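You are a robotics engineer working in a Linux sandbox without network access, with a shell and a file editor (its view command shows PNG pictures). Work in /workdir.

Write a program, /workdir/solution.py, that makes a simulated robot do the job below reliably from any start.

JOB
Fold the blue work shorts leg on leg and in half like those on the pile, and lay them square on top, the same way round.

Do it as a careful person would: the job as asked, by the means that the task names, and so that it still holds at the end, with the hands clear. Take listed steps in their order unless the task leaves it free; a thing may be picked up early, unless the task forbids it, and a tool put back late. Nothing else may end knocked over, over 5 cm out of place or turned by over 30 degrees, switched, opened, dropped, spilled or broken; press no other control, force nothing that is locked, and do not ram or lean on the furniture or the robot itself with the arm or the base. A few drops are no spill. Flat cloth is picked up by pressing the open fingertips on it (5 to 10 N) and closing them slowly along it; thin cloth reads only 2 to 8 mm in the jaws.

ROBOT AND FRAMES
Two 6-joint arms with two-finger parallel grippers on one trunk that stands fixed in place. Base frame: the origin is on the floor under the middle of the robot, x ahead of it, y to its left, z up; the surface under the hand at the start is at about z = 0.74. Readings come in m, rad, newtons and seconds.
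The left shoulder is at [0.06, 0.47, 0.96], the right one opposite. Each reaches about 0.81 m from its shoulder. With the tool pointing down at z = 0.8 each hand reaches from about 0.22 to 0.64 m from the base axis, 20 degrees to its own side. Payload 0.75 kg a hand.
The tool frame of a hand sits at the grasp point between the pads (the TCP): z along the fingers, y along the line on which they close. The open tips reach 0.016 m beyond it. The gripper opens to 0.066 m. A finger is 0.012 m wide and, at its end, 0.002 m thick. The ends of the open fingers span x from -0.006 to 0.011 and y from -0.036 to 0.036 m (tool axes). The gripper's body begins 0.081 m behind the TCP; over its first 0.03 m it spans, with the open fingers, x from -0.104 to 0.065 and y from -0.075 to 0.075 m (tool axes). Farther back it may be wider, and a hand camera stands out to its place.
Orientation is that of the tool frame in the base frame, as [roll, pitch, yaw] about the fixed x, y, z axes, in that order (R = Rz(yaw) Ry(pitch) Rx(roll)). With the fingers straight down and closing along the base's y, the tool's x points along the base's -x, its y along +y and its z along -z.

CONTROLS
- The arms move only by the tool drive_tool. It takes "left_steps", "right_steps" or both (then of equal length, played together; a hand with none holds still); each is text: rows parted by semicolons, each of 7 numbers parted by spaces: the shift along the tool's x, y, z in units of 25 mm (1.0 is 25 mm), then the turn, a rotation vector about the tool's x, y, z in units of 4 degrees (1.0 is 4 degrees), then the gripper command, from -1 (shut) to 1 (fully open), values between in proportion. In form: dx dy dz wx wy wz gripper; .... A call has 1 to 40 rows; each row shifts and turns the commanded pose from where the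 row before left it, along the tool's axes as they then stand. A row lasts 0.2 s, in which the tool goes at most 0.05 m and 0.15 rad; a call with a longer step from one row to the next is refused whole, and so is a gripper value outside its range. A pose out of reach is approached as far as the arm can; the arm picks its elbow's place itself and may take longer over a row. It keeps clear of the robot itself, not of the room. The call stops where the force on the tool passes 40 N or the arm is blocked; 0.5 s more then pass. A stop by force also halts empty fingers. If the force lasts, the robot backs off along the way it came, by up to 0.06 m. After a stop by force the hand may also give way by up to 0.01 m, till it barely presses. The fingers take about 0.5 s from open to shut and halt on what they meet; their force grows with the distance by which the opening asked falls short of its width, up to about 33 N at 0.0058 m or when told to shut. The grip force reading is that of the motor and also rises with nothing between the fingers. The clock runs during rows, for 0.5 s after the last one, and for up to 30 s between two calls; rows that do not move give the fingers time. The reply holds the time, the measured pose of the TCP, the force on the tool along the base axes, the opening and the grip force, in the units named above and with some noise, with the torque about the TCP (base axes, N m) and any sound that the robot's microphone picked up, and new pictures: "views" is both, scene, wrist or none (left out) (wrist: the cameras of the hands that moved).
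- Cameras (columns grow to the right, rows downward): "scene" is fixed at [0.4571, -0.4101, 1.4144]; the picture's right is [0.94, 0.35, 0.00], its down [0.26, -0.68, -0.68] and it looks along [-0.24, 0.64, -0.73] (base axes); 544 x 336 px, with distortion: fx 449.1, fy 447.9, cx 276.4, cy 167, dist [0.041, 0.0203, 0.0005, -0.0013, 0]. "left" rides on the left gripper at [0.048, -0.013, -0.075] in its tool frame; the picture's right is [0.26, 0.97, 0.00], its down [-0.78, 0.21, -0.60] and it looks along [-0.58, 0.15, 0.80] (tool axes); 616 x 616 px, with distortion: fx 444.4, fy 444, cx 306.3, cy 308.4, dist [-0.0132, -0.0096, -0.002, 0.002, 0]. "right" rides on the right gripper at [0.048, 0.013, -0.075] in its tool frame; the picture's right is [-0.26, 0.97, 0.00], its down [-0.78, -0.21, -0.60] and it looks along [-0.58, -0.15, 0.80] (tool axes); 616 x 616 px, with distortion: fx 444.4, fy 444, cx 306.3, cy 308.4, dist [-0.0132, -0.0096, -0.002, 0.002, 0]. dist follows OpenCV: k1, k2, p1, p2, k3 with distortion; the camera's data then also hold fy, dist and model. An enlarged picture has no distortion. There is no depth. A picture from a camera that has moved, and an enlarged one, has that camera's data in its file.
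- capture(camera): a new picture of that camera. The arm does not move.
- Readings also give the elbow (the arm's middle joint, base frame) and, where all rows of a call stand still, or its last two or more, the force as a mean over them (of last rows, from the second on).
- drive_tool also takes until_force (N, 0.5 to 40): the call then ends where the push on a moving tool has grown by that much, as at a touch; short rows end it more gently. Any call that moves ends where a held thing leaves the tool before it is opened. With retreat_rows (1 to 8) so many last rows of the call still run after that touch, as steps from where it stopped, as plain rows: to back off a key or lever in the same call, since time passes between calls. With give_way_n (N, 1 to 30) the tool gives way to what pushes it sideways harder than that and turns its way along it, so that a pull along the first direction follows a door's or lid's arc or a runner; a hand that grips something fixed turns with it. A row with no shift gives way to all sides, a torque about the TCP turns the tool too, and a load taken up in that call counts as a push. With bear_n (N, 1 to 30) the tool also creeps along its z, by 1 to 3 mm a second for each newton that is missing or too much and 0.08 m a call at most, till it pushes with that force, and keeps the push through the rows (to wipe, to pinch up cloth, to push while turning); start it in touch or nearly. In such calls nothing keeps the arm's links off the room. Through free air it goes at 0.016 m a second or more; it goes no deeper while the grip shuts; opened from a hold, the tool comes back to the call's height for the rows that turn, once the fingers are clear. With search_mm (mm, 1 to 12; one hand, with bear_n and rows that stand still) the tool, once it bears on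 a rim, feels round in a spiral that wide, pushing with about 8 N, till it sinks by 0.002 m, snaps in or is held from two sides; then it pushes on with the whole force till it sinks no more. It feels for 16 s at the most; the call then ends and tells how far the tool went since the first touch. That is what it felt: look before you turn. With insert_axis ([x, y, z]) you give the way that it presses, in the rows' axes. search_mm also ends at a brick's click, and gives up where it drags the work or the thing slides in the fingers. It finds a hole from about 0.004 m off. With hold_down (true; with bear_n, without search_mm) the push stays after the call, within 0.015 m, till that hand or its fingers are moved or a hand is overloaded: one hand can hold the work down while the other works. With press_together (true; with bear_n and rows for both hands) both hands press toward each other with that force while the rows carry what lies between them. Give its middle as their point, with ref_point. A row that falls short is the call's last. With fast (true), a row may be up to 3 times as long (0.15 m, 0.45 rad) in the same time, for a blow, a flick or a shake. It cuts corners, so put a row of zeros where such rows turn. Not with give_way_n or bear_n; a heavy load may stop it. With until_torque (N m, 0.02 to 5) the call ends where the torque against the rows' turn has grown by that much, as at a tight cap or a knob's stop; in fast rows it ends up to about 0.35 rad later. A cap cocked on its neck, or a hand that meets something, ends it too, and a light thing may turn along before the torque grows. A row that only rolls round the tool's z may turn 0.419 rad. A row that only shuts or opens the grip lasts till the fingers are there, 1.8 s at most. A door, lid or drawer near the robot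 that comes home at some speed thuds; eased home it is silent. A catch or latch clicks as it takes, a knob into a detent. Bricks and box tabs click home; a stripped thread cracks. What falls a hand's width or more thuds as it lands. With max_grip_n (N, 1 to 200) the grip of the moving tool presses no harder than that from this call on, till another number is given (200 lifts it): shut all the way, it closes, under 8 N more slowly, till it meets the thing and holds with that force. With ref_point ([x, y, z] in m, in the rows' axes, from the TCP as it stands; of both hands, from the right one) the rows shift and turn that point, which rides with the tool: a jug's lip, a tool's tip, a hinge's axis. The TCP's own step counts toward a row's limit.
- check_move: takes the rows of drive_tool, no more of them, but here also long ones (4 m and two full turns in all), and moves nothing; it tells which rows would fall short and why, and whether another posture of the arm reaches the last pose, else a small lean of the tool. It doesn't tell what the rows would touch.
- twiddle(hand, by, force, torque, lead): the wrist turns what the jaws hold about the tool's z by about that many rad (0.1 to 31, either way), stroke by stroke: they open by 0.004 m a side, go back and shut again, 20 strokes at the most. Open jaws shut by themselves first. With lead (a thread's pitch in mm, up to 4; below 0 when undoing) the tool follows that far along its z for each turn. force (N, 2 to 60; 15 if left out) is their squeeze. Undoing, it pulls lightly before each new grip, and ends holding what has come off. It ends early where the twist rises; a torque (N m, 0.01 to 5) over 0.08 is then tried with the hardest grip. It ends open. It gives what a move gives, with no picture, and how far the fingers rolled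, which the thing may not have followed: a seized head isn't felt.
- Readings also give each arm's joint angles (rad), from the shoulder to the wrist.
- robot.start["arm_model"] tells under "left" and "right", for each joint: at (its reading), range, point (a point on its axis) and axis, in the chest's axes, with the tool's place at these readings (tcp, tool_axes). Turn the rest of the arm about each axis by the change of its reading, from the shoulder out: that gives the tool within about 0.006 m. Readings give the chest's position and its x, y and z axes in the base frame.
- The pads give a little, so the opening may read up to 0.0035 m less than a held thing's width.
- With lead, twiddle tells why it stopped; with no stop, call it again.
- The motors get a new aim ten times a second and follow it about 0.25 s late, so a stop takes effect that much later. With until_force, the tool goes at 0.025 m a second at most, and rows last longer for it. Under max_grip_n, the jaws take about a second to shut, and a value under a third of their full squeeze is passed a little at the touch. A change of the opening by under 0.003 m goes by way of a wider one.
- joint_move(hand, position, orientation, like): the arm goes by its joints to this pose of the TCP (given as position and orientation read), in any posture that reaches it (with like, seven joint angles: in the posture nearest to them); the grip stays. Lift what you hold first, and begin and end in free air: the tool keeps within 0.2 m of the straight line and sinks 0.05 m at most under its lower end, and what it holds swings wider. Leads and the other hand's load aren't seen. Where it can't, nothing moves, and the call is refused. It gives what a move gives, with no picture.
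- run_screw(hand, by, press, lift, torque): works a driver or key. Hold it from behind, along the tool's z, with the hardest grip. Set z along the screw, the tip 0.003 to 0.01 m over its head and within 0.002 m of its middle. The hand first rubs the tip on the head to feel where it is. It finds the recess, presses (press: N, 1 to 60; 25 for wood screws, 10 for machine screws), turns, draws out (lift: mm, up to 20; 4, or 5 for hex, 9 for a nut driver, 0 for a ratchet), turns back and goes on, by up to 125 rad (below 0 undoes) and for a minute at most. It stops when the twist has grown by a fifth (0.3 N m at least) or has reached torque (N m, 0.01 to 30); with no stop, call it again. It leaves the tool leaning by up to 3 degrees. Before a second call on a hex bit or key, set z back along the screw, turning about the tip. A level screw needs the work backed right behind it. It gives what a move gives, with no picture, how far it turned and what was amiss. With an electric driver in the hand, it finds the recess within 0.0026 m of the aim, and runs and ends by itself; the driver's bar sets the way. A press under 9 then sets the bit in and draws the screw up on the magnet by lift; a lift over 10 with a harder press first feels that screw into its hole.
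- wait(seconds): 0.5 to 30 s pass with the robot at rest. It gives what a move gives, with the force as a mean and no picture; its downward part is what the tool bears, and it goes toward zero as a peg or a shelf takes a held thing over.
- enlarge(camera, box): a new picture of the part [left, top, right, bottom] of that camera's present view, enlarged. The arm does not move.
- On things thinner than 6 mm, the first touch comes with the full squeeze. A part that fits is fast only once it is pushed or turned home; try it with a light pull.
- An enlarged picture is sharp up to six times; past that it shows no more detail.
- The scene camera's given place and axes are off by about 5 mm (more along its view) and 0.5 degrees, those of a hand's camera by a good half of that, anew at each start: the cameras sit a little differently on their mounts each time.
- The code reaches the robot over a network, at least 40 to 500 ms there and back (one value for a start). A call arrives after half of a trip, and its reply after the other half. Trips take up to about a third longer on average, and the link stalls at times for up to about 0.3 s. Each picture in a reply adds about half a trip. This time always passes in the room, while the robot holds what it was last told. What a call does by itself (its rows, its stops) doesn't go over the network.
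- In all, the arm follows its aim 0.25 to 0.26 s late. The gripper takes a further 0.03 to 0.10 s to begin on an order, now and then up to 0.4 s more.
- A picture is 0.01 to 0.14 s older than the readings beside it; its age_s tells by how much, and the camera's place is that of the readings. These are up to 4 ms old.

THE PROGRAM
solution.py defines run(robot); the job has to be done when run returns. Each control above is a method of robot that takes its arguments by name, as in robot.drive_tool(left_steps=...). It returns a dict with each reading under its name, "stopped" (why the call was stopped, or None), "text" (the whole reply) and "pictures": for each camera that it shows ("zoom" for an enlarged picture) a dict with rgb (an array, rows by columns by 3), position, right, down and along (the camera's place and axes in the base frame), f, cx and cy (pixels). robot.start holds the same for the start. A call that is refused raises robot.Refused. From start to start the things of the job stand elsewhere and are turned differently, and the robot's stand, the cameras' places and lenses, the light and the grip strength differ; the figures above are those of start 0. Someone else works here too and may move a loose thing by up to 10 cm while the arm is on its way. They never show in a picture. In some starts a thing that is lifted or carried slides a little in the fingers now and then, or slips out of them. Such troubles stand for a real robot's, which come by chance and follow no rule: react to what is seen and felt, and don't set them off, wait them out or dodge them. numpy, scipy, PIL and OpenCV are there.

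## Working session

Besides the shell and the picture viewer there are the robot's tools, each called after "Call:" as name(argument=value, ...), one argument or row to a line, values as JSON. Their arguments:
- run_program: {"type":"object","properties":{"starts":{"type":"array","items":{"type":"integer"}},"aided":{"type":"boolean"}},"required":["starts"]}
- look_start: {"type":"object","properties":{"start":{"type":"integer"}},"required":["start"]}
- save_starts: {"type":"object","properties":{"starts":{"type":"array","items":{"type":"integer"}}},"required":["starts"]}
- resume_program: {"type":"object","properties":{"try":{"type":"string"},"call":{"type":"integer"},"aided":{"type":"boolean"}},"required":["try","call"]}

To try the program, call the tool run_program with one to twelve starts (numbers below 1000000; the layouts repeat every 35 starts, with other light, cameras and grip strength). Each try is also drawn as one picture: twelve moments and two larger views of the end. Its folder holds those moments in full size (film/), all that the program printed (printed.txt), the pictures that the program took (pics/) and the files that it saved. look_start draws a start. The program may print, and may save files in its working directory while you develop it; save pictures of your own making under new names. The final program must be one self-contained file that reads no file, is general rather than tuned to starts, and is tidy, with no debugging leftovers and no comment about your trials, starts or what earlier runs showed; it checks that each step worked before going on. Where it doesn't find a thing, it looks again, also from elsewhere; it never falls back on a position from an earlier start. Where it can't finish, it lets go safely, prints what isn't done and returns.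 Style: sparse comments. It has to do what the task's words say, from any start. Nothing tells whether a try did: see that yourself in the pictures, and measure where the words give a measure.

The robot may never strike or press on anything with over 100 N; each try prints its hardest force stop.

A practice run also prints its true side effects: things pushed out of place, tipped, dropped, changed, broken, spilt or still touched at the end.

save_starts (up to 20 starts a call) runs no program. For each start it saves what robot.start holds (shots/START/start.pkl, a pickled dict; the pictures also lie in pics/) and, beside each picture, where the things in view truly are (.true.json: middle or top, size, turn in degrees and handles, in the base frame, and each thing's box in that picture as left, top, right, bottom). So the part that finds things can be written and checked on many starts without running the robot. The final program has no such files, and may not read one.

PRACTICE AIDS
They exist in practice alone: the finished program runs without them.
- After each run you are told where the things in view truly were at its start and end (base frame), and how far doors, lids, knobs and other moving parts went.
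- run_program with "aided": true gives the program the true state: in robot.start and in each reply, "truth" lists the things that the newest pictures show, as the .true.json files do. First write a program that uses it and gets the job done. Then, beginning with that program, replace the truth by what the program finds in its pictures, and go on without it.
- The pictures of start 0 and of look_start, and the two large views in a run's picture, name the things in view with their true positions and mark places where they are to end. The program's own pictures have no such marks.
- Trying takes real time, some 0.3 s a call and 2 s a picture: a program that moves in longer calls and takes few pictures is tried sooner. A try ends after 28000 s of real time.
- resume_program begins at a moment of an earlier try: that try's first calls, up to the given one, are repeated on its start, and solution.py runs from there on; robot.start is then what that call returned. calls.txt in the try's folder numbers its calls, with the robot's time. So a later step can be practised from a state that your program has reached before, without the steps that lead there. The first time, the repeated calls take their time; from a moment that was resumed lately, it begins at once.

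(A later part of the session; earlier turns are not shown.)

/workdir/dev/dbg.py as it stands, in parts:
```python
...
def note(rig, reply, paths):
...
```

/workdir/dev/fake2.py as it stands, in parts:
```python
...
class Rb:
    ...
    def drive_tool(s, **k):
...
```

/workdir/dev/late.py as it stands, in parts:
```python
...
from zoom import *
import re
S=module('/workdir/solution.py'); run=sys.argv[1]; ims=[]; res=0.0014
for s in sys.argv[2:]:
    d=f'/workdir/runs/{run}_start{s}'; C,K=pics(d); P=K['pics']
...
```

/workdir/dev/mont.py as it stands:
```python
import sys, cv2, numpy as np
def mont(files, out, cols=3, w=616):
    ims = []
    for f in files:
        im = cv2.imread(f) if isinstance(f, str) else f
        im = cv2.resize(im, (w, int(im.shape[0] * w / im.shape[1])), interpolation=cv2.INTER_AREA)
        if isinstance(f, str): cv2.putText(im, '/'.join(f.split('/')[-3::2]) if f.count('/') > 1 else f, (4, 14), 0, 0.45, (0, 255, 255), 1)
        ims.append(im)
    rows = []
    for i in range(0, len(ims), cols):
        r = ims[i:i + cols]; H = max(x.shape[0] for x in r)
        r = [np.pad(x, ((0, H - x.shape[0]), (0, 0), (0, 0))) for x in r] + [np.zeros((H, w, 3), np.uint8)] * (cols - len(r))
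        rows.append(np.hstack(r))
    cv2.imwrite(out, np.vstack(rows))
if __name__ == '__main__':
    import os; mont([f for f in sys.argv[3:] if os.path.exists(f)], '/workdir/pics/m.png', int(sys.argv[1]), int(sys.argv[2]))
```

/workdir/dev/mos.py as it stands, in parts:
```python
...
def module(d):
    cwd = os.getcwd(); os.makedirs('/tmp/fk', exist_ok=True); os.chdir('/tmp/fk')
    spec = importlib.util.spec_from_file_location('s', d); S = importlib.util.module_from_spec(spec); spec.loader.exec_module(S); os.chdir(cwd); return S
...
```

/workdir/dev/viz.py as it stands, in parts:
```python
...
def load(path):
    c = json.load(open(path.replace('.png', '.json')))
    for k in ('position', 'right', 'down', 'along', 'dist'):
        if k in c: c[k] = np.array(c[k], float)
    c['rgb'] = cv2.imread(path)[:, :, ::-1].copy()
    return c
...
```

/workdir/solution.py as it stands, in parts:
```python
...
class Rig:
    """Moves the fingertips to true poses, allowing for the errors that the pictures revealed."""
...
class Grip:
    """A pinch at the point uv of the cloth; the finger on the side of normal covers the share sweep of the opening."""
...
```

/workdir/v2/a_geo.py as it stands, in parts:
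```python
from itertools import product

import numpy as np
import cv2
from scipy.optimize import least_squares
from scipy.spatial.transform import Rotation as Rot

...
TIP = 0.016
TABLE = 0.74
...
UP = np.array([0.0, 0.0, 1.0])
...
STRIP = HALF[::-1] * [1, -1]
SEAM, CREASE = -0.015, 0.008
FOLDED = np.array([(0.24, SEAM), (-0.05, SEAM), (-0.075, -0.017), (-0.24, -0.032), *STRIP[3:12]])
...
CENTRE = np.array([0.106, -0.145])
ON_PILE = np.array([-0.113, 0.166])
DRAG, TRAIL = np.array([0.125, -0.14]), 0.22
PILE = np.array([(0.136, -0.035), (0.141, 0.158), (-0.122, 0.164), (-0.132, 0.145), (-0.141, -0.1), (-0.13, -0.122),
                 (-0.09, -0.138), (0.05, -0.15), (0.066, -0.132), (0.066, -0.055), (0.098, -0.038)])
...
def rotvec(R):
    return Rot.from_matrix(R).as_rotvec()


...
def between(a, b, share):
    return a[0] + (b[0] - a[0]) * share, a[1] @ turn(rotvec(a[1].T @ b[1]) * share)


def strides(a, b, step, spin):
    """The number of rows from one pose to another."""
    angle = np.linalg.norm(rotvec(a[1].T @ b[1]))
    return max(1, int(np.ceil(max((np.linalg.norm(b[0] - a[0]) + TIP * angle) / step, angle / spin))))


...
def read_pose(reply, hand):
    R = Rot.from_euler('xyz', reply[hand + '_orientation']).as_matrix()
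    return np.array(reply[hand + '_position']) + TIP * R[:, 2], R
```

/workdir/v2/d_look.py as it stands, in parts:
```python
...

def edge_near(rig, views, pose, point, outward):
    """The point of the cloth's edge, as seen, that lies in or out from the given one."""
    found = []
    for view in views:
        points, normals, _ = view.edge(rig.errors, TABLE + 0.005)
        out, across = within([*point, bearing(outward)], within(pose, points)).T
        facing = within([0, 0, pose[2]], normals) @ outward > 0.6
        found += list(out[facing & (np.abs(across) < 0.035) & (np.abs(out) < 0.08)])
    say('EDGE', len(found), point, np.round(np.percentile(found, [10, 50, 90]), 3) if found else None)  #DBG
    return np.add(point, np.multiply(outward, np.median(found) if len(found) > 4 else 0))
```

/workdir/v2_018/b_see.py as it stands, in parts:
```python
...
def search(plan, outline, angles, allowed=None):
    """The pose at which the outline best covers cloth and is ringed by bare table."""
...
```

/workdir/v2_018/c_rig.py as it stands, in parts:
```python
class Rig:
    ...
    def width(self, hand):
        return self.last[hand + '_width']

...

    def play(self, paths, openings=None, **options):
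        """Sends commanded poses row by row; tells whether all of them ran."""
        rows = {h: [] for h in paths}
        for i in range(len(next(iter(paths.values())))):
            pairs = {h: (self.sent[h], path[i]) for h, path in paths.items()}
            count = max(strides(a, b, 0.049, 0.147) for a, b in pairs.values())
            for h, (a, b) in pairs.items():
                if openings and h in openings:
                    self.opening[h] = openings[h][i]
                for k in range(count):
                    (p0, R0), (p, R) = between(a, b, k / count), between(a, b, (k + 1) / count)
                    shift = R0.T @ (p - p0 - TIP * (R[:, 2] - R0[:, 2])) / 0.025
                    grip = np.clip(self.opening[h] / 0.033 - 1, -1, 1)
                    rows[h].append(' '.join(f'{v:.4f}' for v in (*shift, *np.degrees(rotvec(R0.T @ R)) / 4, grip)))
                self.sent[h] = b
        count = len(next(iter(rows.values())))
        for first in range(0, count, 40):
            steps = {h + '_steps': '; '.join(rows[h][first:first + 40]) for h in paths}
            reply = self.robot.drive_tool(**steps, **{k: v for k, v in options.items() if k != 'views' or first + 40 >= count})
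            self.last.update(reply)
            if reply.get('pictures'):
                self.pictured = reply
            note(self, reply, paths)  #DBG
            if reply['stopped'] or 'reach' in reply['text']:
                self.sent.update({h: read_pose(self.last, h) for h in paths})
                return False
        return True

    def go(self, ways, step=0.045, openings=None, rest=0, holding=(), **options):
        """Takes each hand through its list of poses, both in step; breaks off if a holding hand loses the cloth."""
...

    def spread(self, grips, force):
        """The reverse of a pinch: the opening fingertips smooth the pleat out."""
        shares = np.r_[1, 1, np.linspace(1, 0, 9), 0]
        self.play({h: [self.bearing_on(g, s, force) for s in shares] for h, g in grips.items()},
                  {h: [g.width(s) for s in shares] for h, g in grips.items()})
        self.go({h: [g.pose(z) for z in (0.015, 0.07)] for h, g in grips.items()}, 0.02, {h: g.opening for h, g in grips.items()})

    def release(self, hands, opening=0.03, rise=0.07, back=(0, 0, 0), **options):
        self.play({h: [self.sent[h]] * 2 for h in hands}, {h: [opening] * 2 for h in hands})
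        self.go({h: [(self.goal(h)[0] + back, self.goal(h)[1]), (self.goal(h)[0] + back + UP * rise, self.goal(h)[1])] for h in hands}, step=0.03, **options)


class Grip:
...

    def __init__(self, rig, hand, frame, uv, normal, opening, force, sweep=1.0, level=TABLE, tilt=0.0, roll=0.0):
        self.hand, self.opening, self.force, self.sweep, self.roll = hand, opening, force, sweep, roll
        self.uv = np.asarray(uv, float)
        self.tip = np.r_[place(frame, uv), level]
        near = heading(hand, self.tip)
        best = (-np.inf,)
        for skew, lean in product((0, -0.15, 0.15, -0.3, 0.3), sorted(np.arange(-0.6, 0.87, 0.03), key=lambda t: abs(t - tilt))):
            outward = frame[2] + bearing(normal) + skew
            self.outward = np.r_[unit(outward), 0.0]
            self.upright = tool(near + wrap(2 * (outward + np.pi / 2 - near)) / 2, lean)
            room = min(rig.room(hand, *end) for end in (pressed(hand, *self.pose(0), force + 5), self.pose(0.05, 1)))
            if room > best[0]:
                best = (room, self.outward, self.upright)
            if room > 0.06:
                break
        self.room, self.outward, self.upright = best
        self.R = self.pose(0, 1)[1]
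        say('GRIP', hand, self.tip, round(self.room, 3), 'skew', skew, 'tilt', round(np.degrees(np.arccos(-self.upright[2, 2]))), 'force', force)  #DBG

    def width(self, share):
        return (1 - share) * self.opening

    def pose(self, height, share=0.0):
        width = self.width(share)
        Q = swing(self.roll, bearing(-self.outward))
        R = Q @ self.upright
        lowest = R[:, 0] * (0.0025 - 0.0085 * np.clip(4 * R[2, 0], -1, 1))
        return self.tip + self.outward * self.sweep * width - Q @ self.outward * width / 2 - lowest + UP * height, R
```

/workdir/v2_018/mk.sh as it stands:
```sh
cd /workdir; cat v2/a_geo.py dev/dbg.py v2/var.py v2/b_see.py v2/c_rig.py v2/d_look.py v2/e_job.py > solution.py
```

View /workdir/pics/m.png

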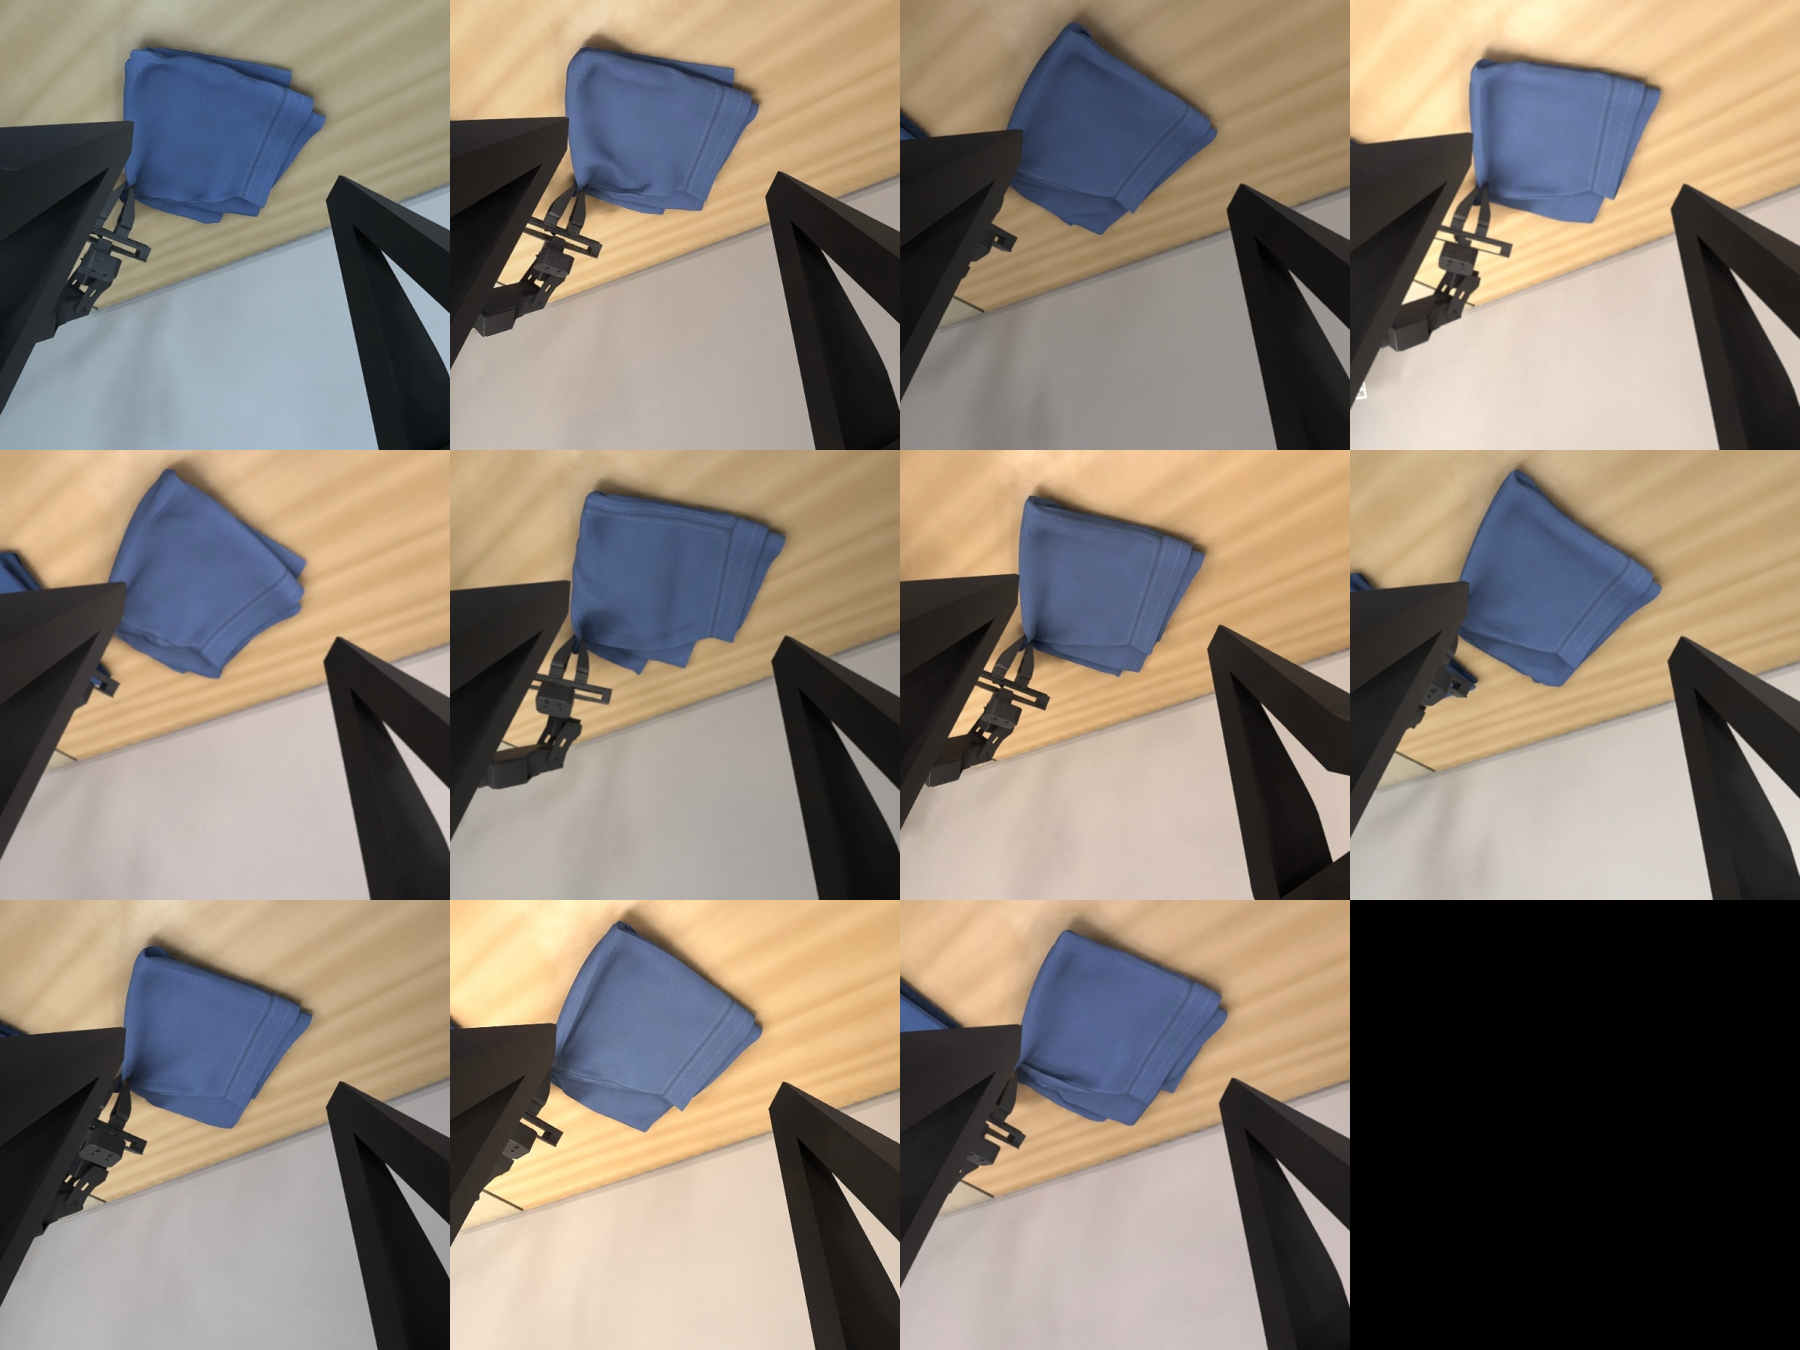

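```bash
cd /workdir; cat > /tmp/t2.py <<'E'
import sys; sys.path.insert(0,'/workdir/dev')
from mos import *
S=module('/workdir/solution.py'); np.set_printoptions(precision=3,suppress=True,linewidth=200)
class R: pass
for s in (10,9,11,27,4):
    C,K=pickle.load(open(f'/workdir/runs/019_start{s}/log.pkl','rb'))
    r=R(); r.start=C[0][1]; rig=S.Rig(r); rig.errors=K['errors']; strip=K['looks']['strip'][0]
    for d in ((0,0,0),(0,-0.03,0),(0,-0.03,-0.07),(-0.015,-0.03,-0.07)):
        print(s,strip+d,[round(S.Grip(rig,'right',strip+d,(0.004,v),(1,0),0.066,15,0.5,tilt=0.3).room,3) for v in (-0.255,-0.245,-0.23,-0.215,-0.2)])
E
python3 /tmp/t2.py; grep -h -E '^(PLACED)' runs/019_*/log.txt | cut -c1-220
```

```text
10 [0.397 0.164 0.551] [np.float64(0.009), np.float64(0.009), np.float64(0.007), np.float64(0.004), np.float64(-0.002)]
10 [0.397 0.134 0.551] [np.float64(0.061), np.float64(0.06), np.float64(0.066), np.float64(0.062), np.float64(0.066)]
10 [0.397 0.134 0.481] [np.float64(0.062), np.float64(0.061), np.float64(0.061), np.float64(0.065), np.float64(0.062)]
10 [0.382 0.134 0.481] [np.float64(0.108), np.float64(0.102), np.float64(0.092), np.float64(0.081), np.float64(0.068)]
9 [0.418 0.186 0.431] [np.float64(0.063), np.float64(0.061), np.float64(0.061), np.float64(0.052), np.float64(0.039)]
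9 [0.418 0.156 0.431] [np.float64(0.068), np.float64(0.061), np.float64(0.061), np.float64(0.068), np.float64(0.067)]
9 [0.418 0.156 0.361] [np.float64(0.088), np.float64(0.077), np.float64(0.068), np.float64(0.066), np.float64(0.063)]
9 [0.403 0.156 0.361] [np.float64(0.137), np.float64(0.126), np.float64(0.107), np.float64(0.088), np.float64(0.066)]
11 [0.412 0.177 0.463] [np.float64(0.064), np.float64(0.061), np.float64(0.059), np.float64(0.049), np.float64(0.038)]
11 [0.412 0.147 0.463] [np.float64(0.065), np.float64(0.061), np.float64(0.06), np.float64(0.062), np.float64(0.062)]
11 [0.412 0.147 0.393] [np.float64(0.09), np.float64(0.081), np.float64(0.066), np.float64(0.064), np.float64(0.062)]
11 [0.397 0.147 0.393] [np.float64(0.139), np.float64(0.129), np.float64(0.113), np.float64(0.096), np.float64(0.077)]
27 [0.409 0.171 0.472] [np.float64(0.066), np.float64(0.065), np.float64(0.064), np.float64(0.061), np.float64(0.051)]
27 [0.409 0.141 0.472] [np.float64(0.061), np.float64(0.063), np.float64(0.063), np.float64(0.062), np.float64(0.062)]
27 [0.409 0.141 0.402] [np.float64(0.1), np.float64(0.092), np.float64(0.078), np.float64(0.063), np.float64(0.061)]
27 [0.394 0.141 0.402] [np.float64(0.149), np.float64(0.14), np.float64(0.125), np.float64(0.109), np.float64(0.091)]
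4 [0.408 0.176 0.445] [np.float64(0.066), np.float64(0.07), np.float64(0.07), np.float64(0.065), np.float64(0.064)]
4 [0.408 0.146 0.445] [np.float64(0.071), np.float64(0.064), np.float64(0.061), np.float64(0.067), np.float64(0.063)]
4 [0.408 0.146 0.375] [np.float64(0.124), np.float64(0.114), np.float64(0.098), np.float64(0.081), np.float64(0.062)]
4 [0.393 0.146 0.375] [np.float64(0.172), np.float64(0.162), np.float64(0.145), np.float64(0.126), np.float64(0.106)]
PLACED {'left': (array([ 0.128, -0.231]), array([0.125, 0.226]), 0.0018), 'right': (array([-0.215, -0.29 ]), array([-0.215,  0.306]), 0.002)}
PLACED {'left': (array([ 0.129, -0.226]), array([0.125, 0.226]), 0.0019), 'right': (array([-0.213, -0.291]), array([-0.215,  0.306]), 0.0017)}
PLACED {'left': (array([ 0.112, -0.215]), array([0.109, 0.22 ]), 0.0021), 'right': (array([-0.217, -0.288]), array([-0.215,  0.306]), 0.0013)}
PLACED {'left': (array([ 0.112, -0.218]), array([0.109, 0.22 ]), 0.002), 'right': (array([-0.217, -0.289]), array([-0.215,  0.306]), 0.0028)}
PLACED {'left': (array([ 0.132, -0.226]), array([0.125, 0.226]), 0.0016), 'right': (array([-0.217, -0.291]), array([-0.215,  0.306]), 0.0016)}
PLACED {'left': (array([ 0.125, -0.235]), array([0.125, 0.226]), 0.0029), 'right': (array([-0.212, -0.288]), array([-0.215,  0.306]), 0.0016)}
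PLACED {'left': (array([ 0.116, -0.222]), array([0.109, 0.22 ]), 0.0024), 'right': (array([-0.219, -0.29 ]), array([-0.215,  0.306]), 0.0023)}
PLACED {'left': (array([ 0.114, -0.218]), array([0.109, 0.22 ]), 0.0031), 'right': (array([-0.216, -0.288]), array([-0.215,  0.306]), 0.0021)}
PLACED {'left': (array([ 0.115, -0.218]), array([0.109, 0.22 ]), 0.0021), 'right': (array([-0.215, -0.287]), array([-0.215,  0.306]), 0.0014)}
PLACED {'left': (array([ 0.113, -0.217]), array([0.109, 0.22 ]), 0.0018), 'right': (array([-0.215, -0.288]), array([-0.215,  0.306]), 0.002)}
PLACED {'left': (array([ 0.13 , -0.223]), array([0.125, 0.226]), 0.0016), 'right': (array([-0.218, -0.287]), array([-0.215,  0.306]), 0.0017)}
PLACED {'left': (array([ 0.129, -0.226]), array([0.125, 0.226]), 0.002), 'right': (array([-0.215, -0.288]), array([-0.215,  0.306]), 0.0013)}
```

```bash
cd /workdir; cp -r v2 v2_019; python3 - <<'E'
import re
def sub(f,a,b):
    s=open(f).read(); assert s.count(a)==1,(f,a,s.count(a)); open(f,'w').write(s.replace(a,b))
f='v2/a_geo.py'
sub(f,"from itertools import product\n","import re\nfrom itertools import product\n")
sub(f,"from scipy.optimize import least_squares\n","")
sub(f,"SEAM, CREASE = -0.015, 0.008","SEAM, CREASE = -0.015, 0.004")
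sub(f,"ON_PILE = np.array([-0.113, 0.166])\nDRAG, TRAIL = np.array([0.125, -0.14]), 0.22\n","ON_PILE = np.array([-0.118, 0.16])\nENDS = np.array([(0.013, SEAM - 0.025), (0.013, -0.245)])\nDRAG, TRAIL = np.array([0.099, -0.14]), 0.2\n")
f='v2/c_rig.py'
s=open(f).read()
a=s.index("    def play("); b=s.index("    def go(")
s=s[:a]+'''    def play(self, paths, openings=None, views='none'):
        """Sends commanded poses row by row; tells whether all of them ran."""
        rows, poses = {h: [] for h in paths}, {h: [] for h in paths}
        for i in range(len(next(iter(paths.values())))):
            pairs = {h: (self.sent[h], path[i]) for h, path in paths.items()}
            count = max(strides(a, b, 0.049, 0.147) for a, b in pairs.values())
            for h, (a, b) in pairs.items():
                if openings and h in openings:
                    self.opening[h] = openings[h][i]
                for k in range(count):
                    (p0, R0), (p, R) = between(a, b, k / count), between(a, b, (k + 1) / count)
                    shift = R0.T @ (p - p0 - TIP * (R[:, 2] - R0[:, 2])) / 0.025
                    grip = np.clip(self.opening[h] / 0.033 - 1, -1, 1)
                    rows[h].append(' '.join(f'{v:.4f}' for v in (*shift, *np.degrees(rotvec(R0.T @ R)) / 4, grip)))
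                    poses[h].append((p, R))
                self.sent[h] = b
        count = len(next(iter(rows.values())))
        for first in range(0, count, 40):
            reply = self.robot.drive_tool(**{h + '_steps': '; '.join(rows[h][first:first + 40]) for h in paths},
                                          views=views if first + 40 >= count else 'none')
            self.last.update(reply)
            if reply.get('pictures'):
                self.pictured = reply
            note(self, reply, paths)  #DBG
            short = re.search(r'(left|right) hand out of reach.*?row (\\d+).*?short by (\\d+\\.\\d+)', reply['text'])
            if short and not reply['stopped']:
                self.sent.update({h: poses[h][first + int(short[2]) - 1] for h in paths})
                if float(short[3]) > 0.015:
                    self.sent[short[1]] = read_pose(reply, short[1])
                return False
            if reply['stopped'] or 'reach' in reply['text']:
                self.sent.update({h: read_pose(reply, h) for h in paths})
                return False
        return True

'''+s[b:]
a=s.index("    def spread("); b=s.index("    def release(")
s=s[:a]+s[b:]
s=s.replace("force, sweep=1.0, level=TABLE, tilt=0.0, roll=0.0):","force, sweep=1.0, level=TABLE, tilt=0.0):")
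s=s.replace("self.hand, self.opening, self.force, self.sweep, self.roll = hand, opening, force, sweep, roll","self.hand, self.opening, self.force, self.sweep = hand, opening, force, sweep")
s=s.replace("self.upright","self.R").replace("        self.R = self.pose(0, 1)[1]\n","")
a=s.index("    def pose(self")
s=s[:a]+'''    def pose(self, height, share=0.0):
        lowest = self.R[:, 0] * (0.0025 - 0.0085 * np.clip(4 * self.R[2, 0], -1, 1))
        return self.tip + self.outward * (self.sweep - 0.5) * self.width(share) - lowest + UP * height, self.R
'''
open(f,'w').write(s)
f='v2/d_look.py'
s=open(f).read(); s=s[:s.index("def edge_near")].rstrip()+'\n'; open(f,'w').write(s)
E
grep -n "views" v2/c_rig.py | head; python3 - <<'E'
import pickle
C,K=pickle.load(open('/workdir/runs/019_start10/log.pkl','rb'))
print(sum(1 for t,r in C), len(K['pics']))
E
cat dev/fake2.py | head -70
```

```text
53:    def views(self, names=None, pile=False):
57:    def play(self, paths, openings=None, views='none'):
76:                                          views=views if first + 40 >= count else 'none')
52 20
"""kinematic dry run with rendered flat scene: python3 dev/fake2.py START"""
import sys, pickle, os, json, numpy as np, importlib.util, cv2, time
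from scipy.spatial.transform import Rotation as Rot
os.makedirs('/tmp/fk', exist_ok=True); os.chdir('/tmp/fk')
spec = importlib.util.spec_from_file_location('s', '/workdir/solution.py'); S = importlib.util.module_from_spec(spec); spec.loader.exec_module(S)
class Rb:
    class Refused(Exception): pass
    def __init__(s, n):
        s.start = pickle.load(open(f'/workdir/shots/{n}/start.pkl', 'rb')); s.st = dict(s.start); s.st.pop('pictures')
        C = np.array([t for t in json.load(open(f'/workdir/shots/{n}/pics/000_right.true.json'))['things'] if 'corners' in t][0]['corners'])[:, :2]
        s.polys = [(S.place([*(C.max(0) + C.min(0)) / 2, 0], S.FLAT), 0.743)]; s.mount = {}; s.cam = s.start['pictures']
        for h in S.HANDS:
            p, R = S.read_pose(s.start, h); c = s.cam[h]; s.mount[h] = (R.T @ (c['position'] - p), R.T @ np.array([c['right'], c['down'], c['along']]).T)
        s.start['pictures'] = {n: s.pic(n) for n in s.cam}
    def pic(s, n):
        c = dict(s.cam[n]); c['dist'] = np.zeros(5)
        if n in S.HANDS:
            p, R = S.read_pose(s.st, n); c['position'] = p + R @ s.mount[n][0]; c['right'], c['down'], c['along'] = (R @ s.mount[n][1]).T
        H, W = c['rgb'].shape[:2]; im = np.zeros((H, W, 3), 'u1'); im[:] = (220, 180, 130)
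        for P, z in s.polys:
            P = np.vstack([a + (b - a) * np.linspace(0, 1, 20)[:, None] for a, b in zip(P, np.roll(P, -1, 0))])
            d = np.c_[P, np.full(len(P), z)] - c['position']; zz = np.maximum(d @ c['along'], 0.01)
            cv2.fillPoly(im, [np.round(8 * np.c_[c['cx'] + c['f'] * (d @ c['right']) / zz, c['cy'] + c['fy'] * (d @ c['down']) / zz]).astype('i4')], (70, 90, 140), shift=3)
        c['rgb'] = im; return c
    def drive_tool(s, **k):
        n = 0
        for h in S.HANDS:
            if h + '_steps' not in k: continue
            p = np.array(s.st[h + '_position']); R = Rot.from_euler('xyz', s.st[h + '_orientation']).as_matrix()
            rows = np.array([[float(v) for v in r.split()] for r in k[h + '_steps'].split(';')]); n = len(rows); low = 9
            assert n <= 40
            for r in rows:
                assert np.linalg.norm(r[:3]) * 0.025 <= 0.0501 and np.radians(4 * np.linalg.norm(r[3:6])) <= 0.1501 and abs(r[6]) <= 1, r
                p = p + R @ r[:3] * 0.025; R = R @ Rot.from_rotvec(np.radians(4 * r[3:6])).as_matrix(); low = min(low, S.arm(h, p + 0.016 * R[:, 2], R)[2])
            if low < 0.0: S.say('ROW OUT', h, low)
            s.st[h + '_position'] = list(p); s.st[h + '_orientation'] = list(Rot.from_matrix(R).as_euler('xyz')); s.st[h + '_width'] = max(0.007, (r[6] + 1) * 0.033)
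        s.st['time_s'] += 0.2 * n + 0.8; s.st['text'] = ''; r = dict(s.st)
        if k.get('views'): r['pictures'] = {n: s.pic(n) for n in s.cam if (n + '_steps' in k) or (n == 'scene' and k['views'] != 'wrist')}
        return r
if __name__ == '__main__':
    r = Rb(int(sys.argv[1])); S.FAKE = r
    PILES = {31: (0.493, -0.474, -5), 20: (0.353, -0.455, -2), 11: (0.35, -0.556, 3), 24: (0.441, -0.443, -17), 17: (0.427, -0.542, -7), 7: (0.431, -0.457, 2), 26: (0.384, -0.674, -22), 12: (0.448, -0.525, 2), 21: (0.364, -0.574, 17), 19: (0.426, -0.558, -6), 10: (0.419, -0.563, 12), 3: (0.447, -0.527, -13)}
    p = PILES.get(int(sys.argv[1]), (0.41, -0.5, 0)); S.KEEP['pile'] = np.array([p[0], p[1], np.radians(p[2])])
    exec(open('/workdir/dev/fakehooks.py').read())
    t = time.time(); S.run(r); os.system("grep -E 'OUT|LOW' log.txt | head -6")
```

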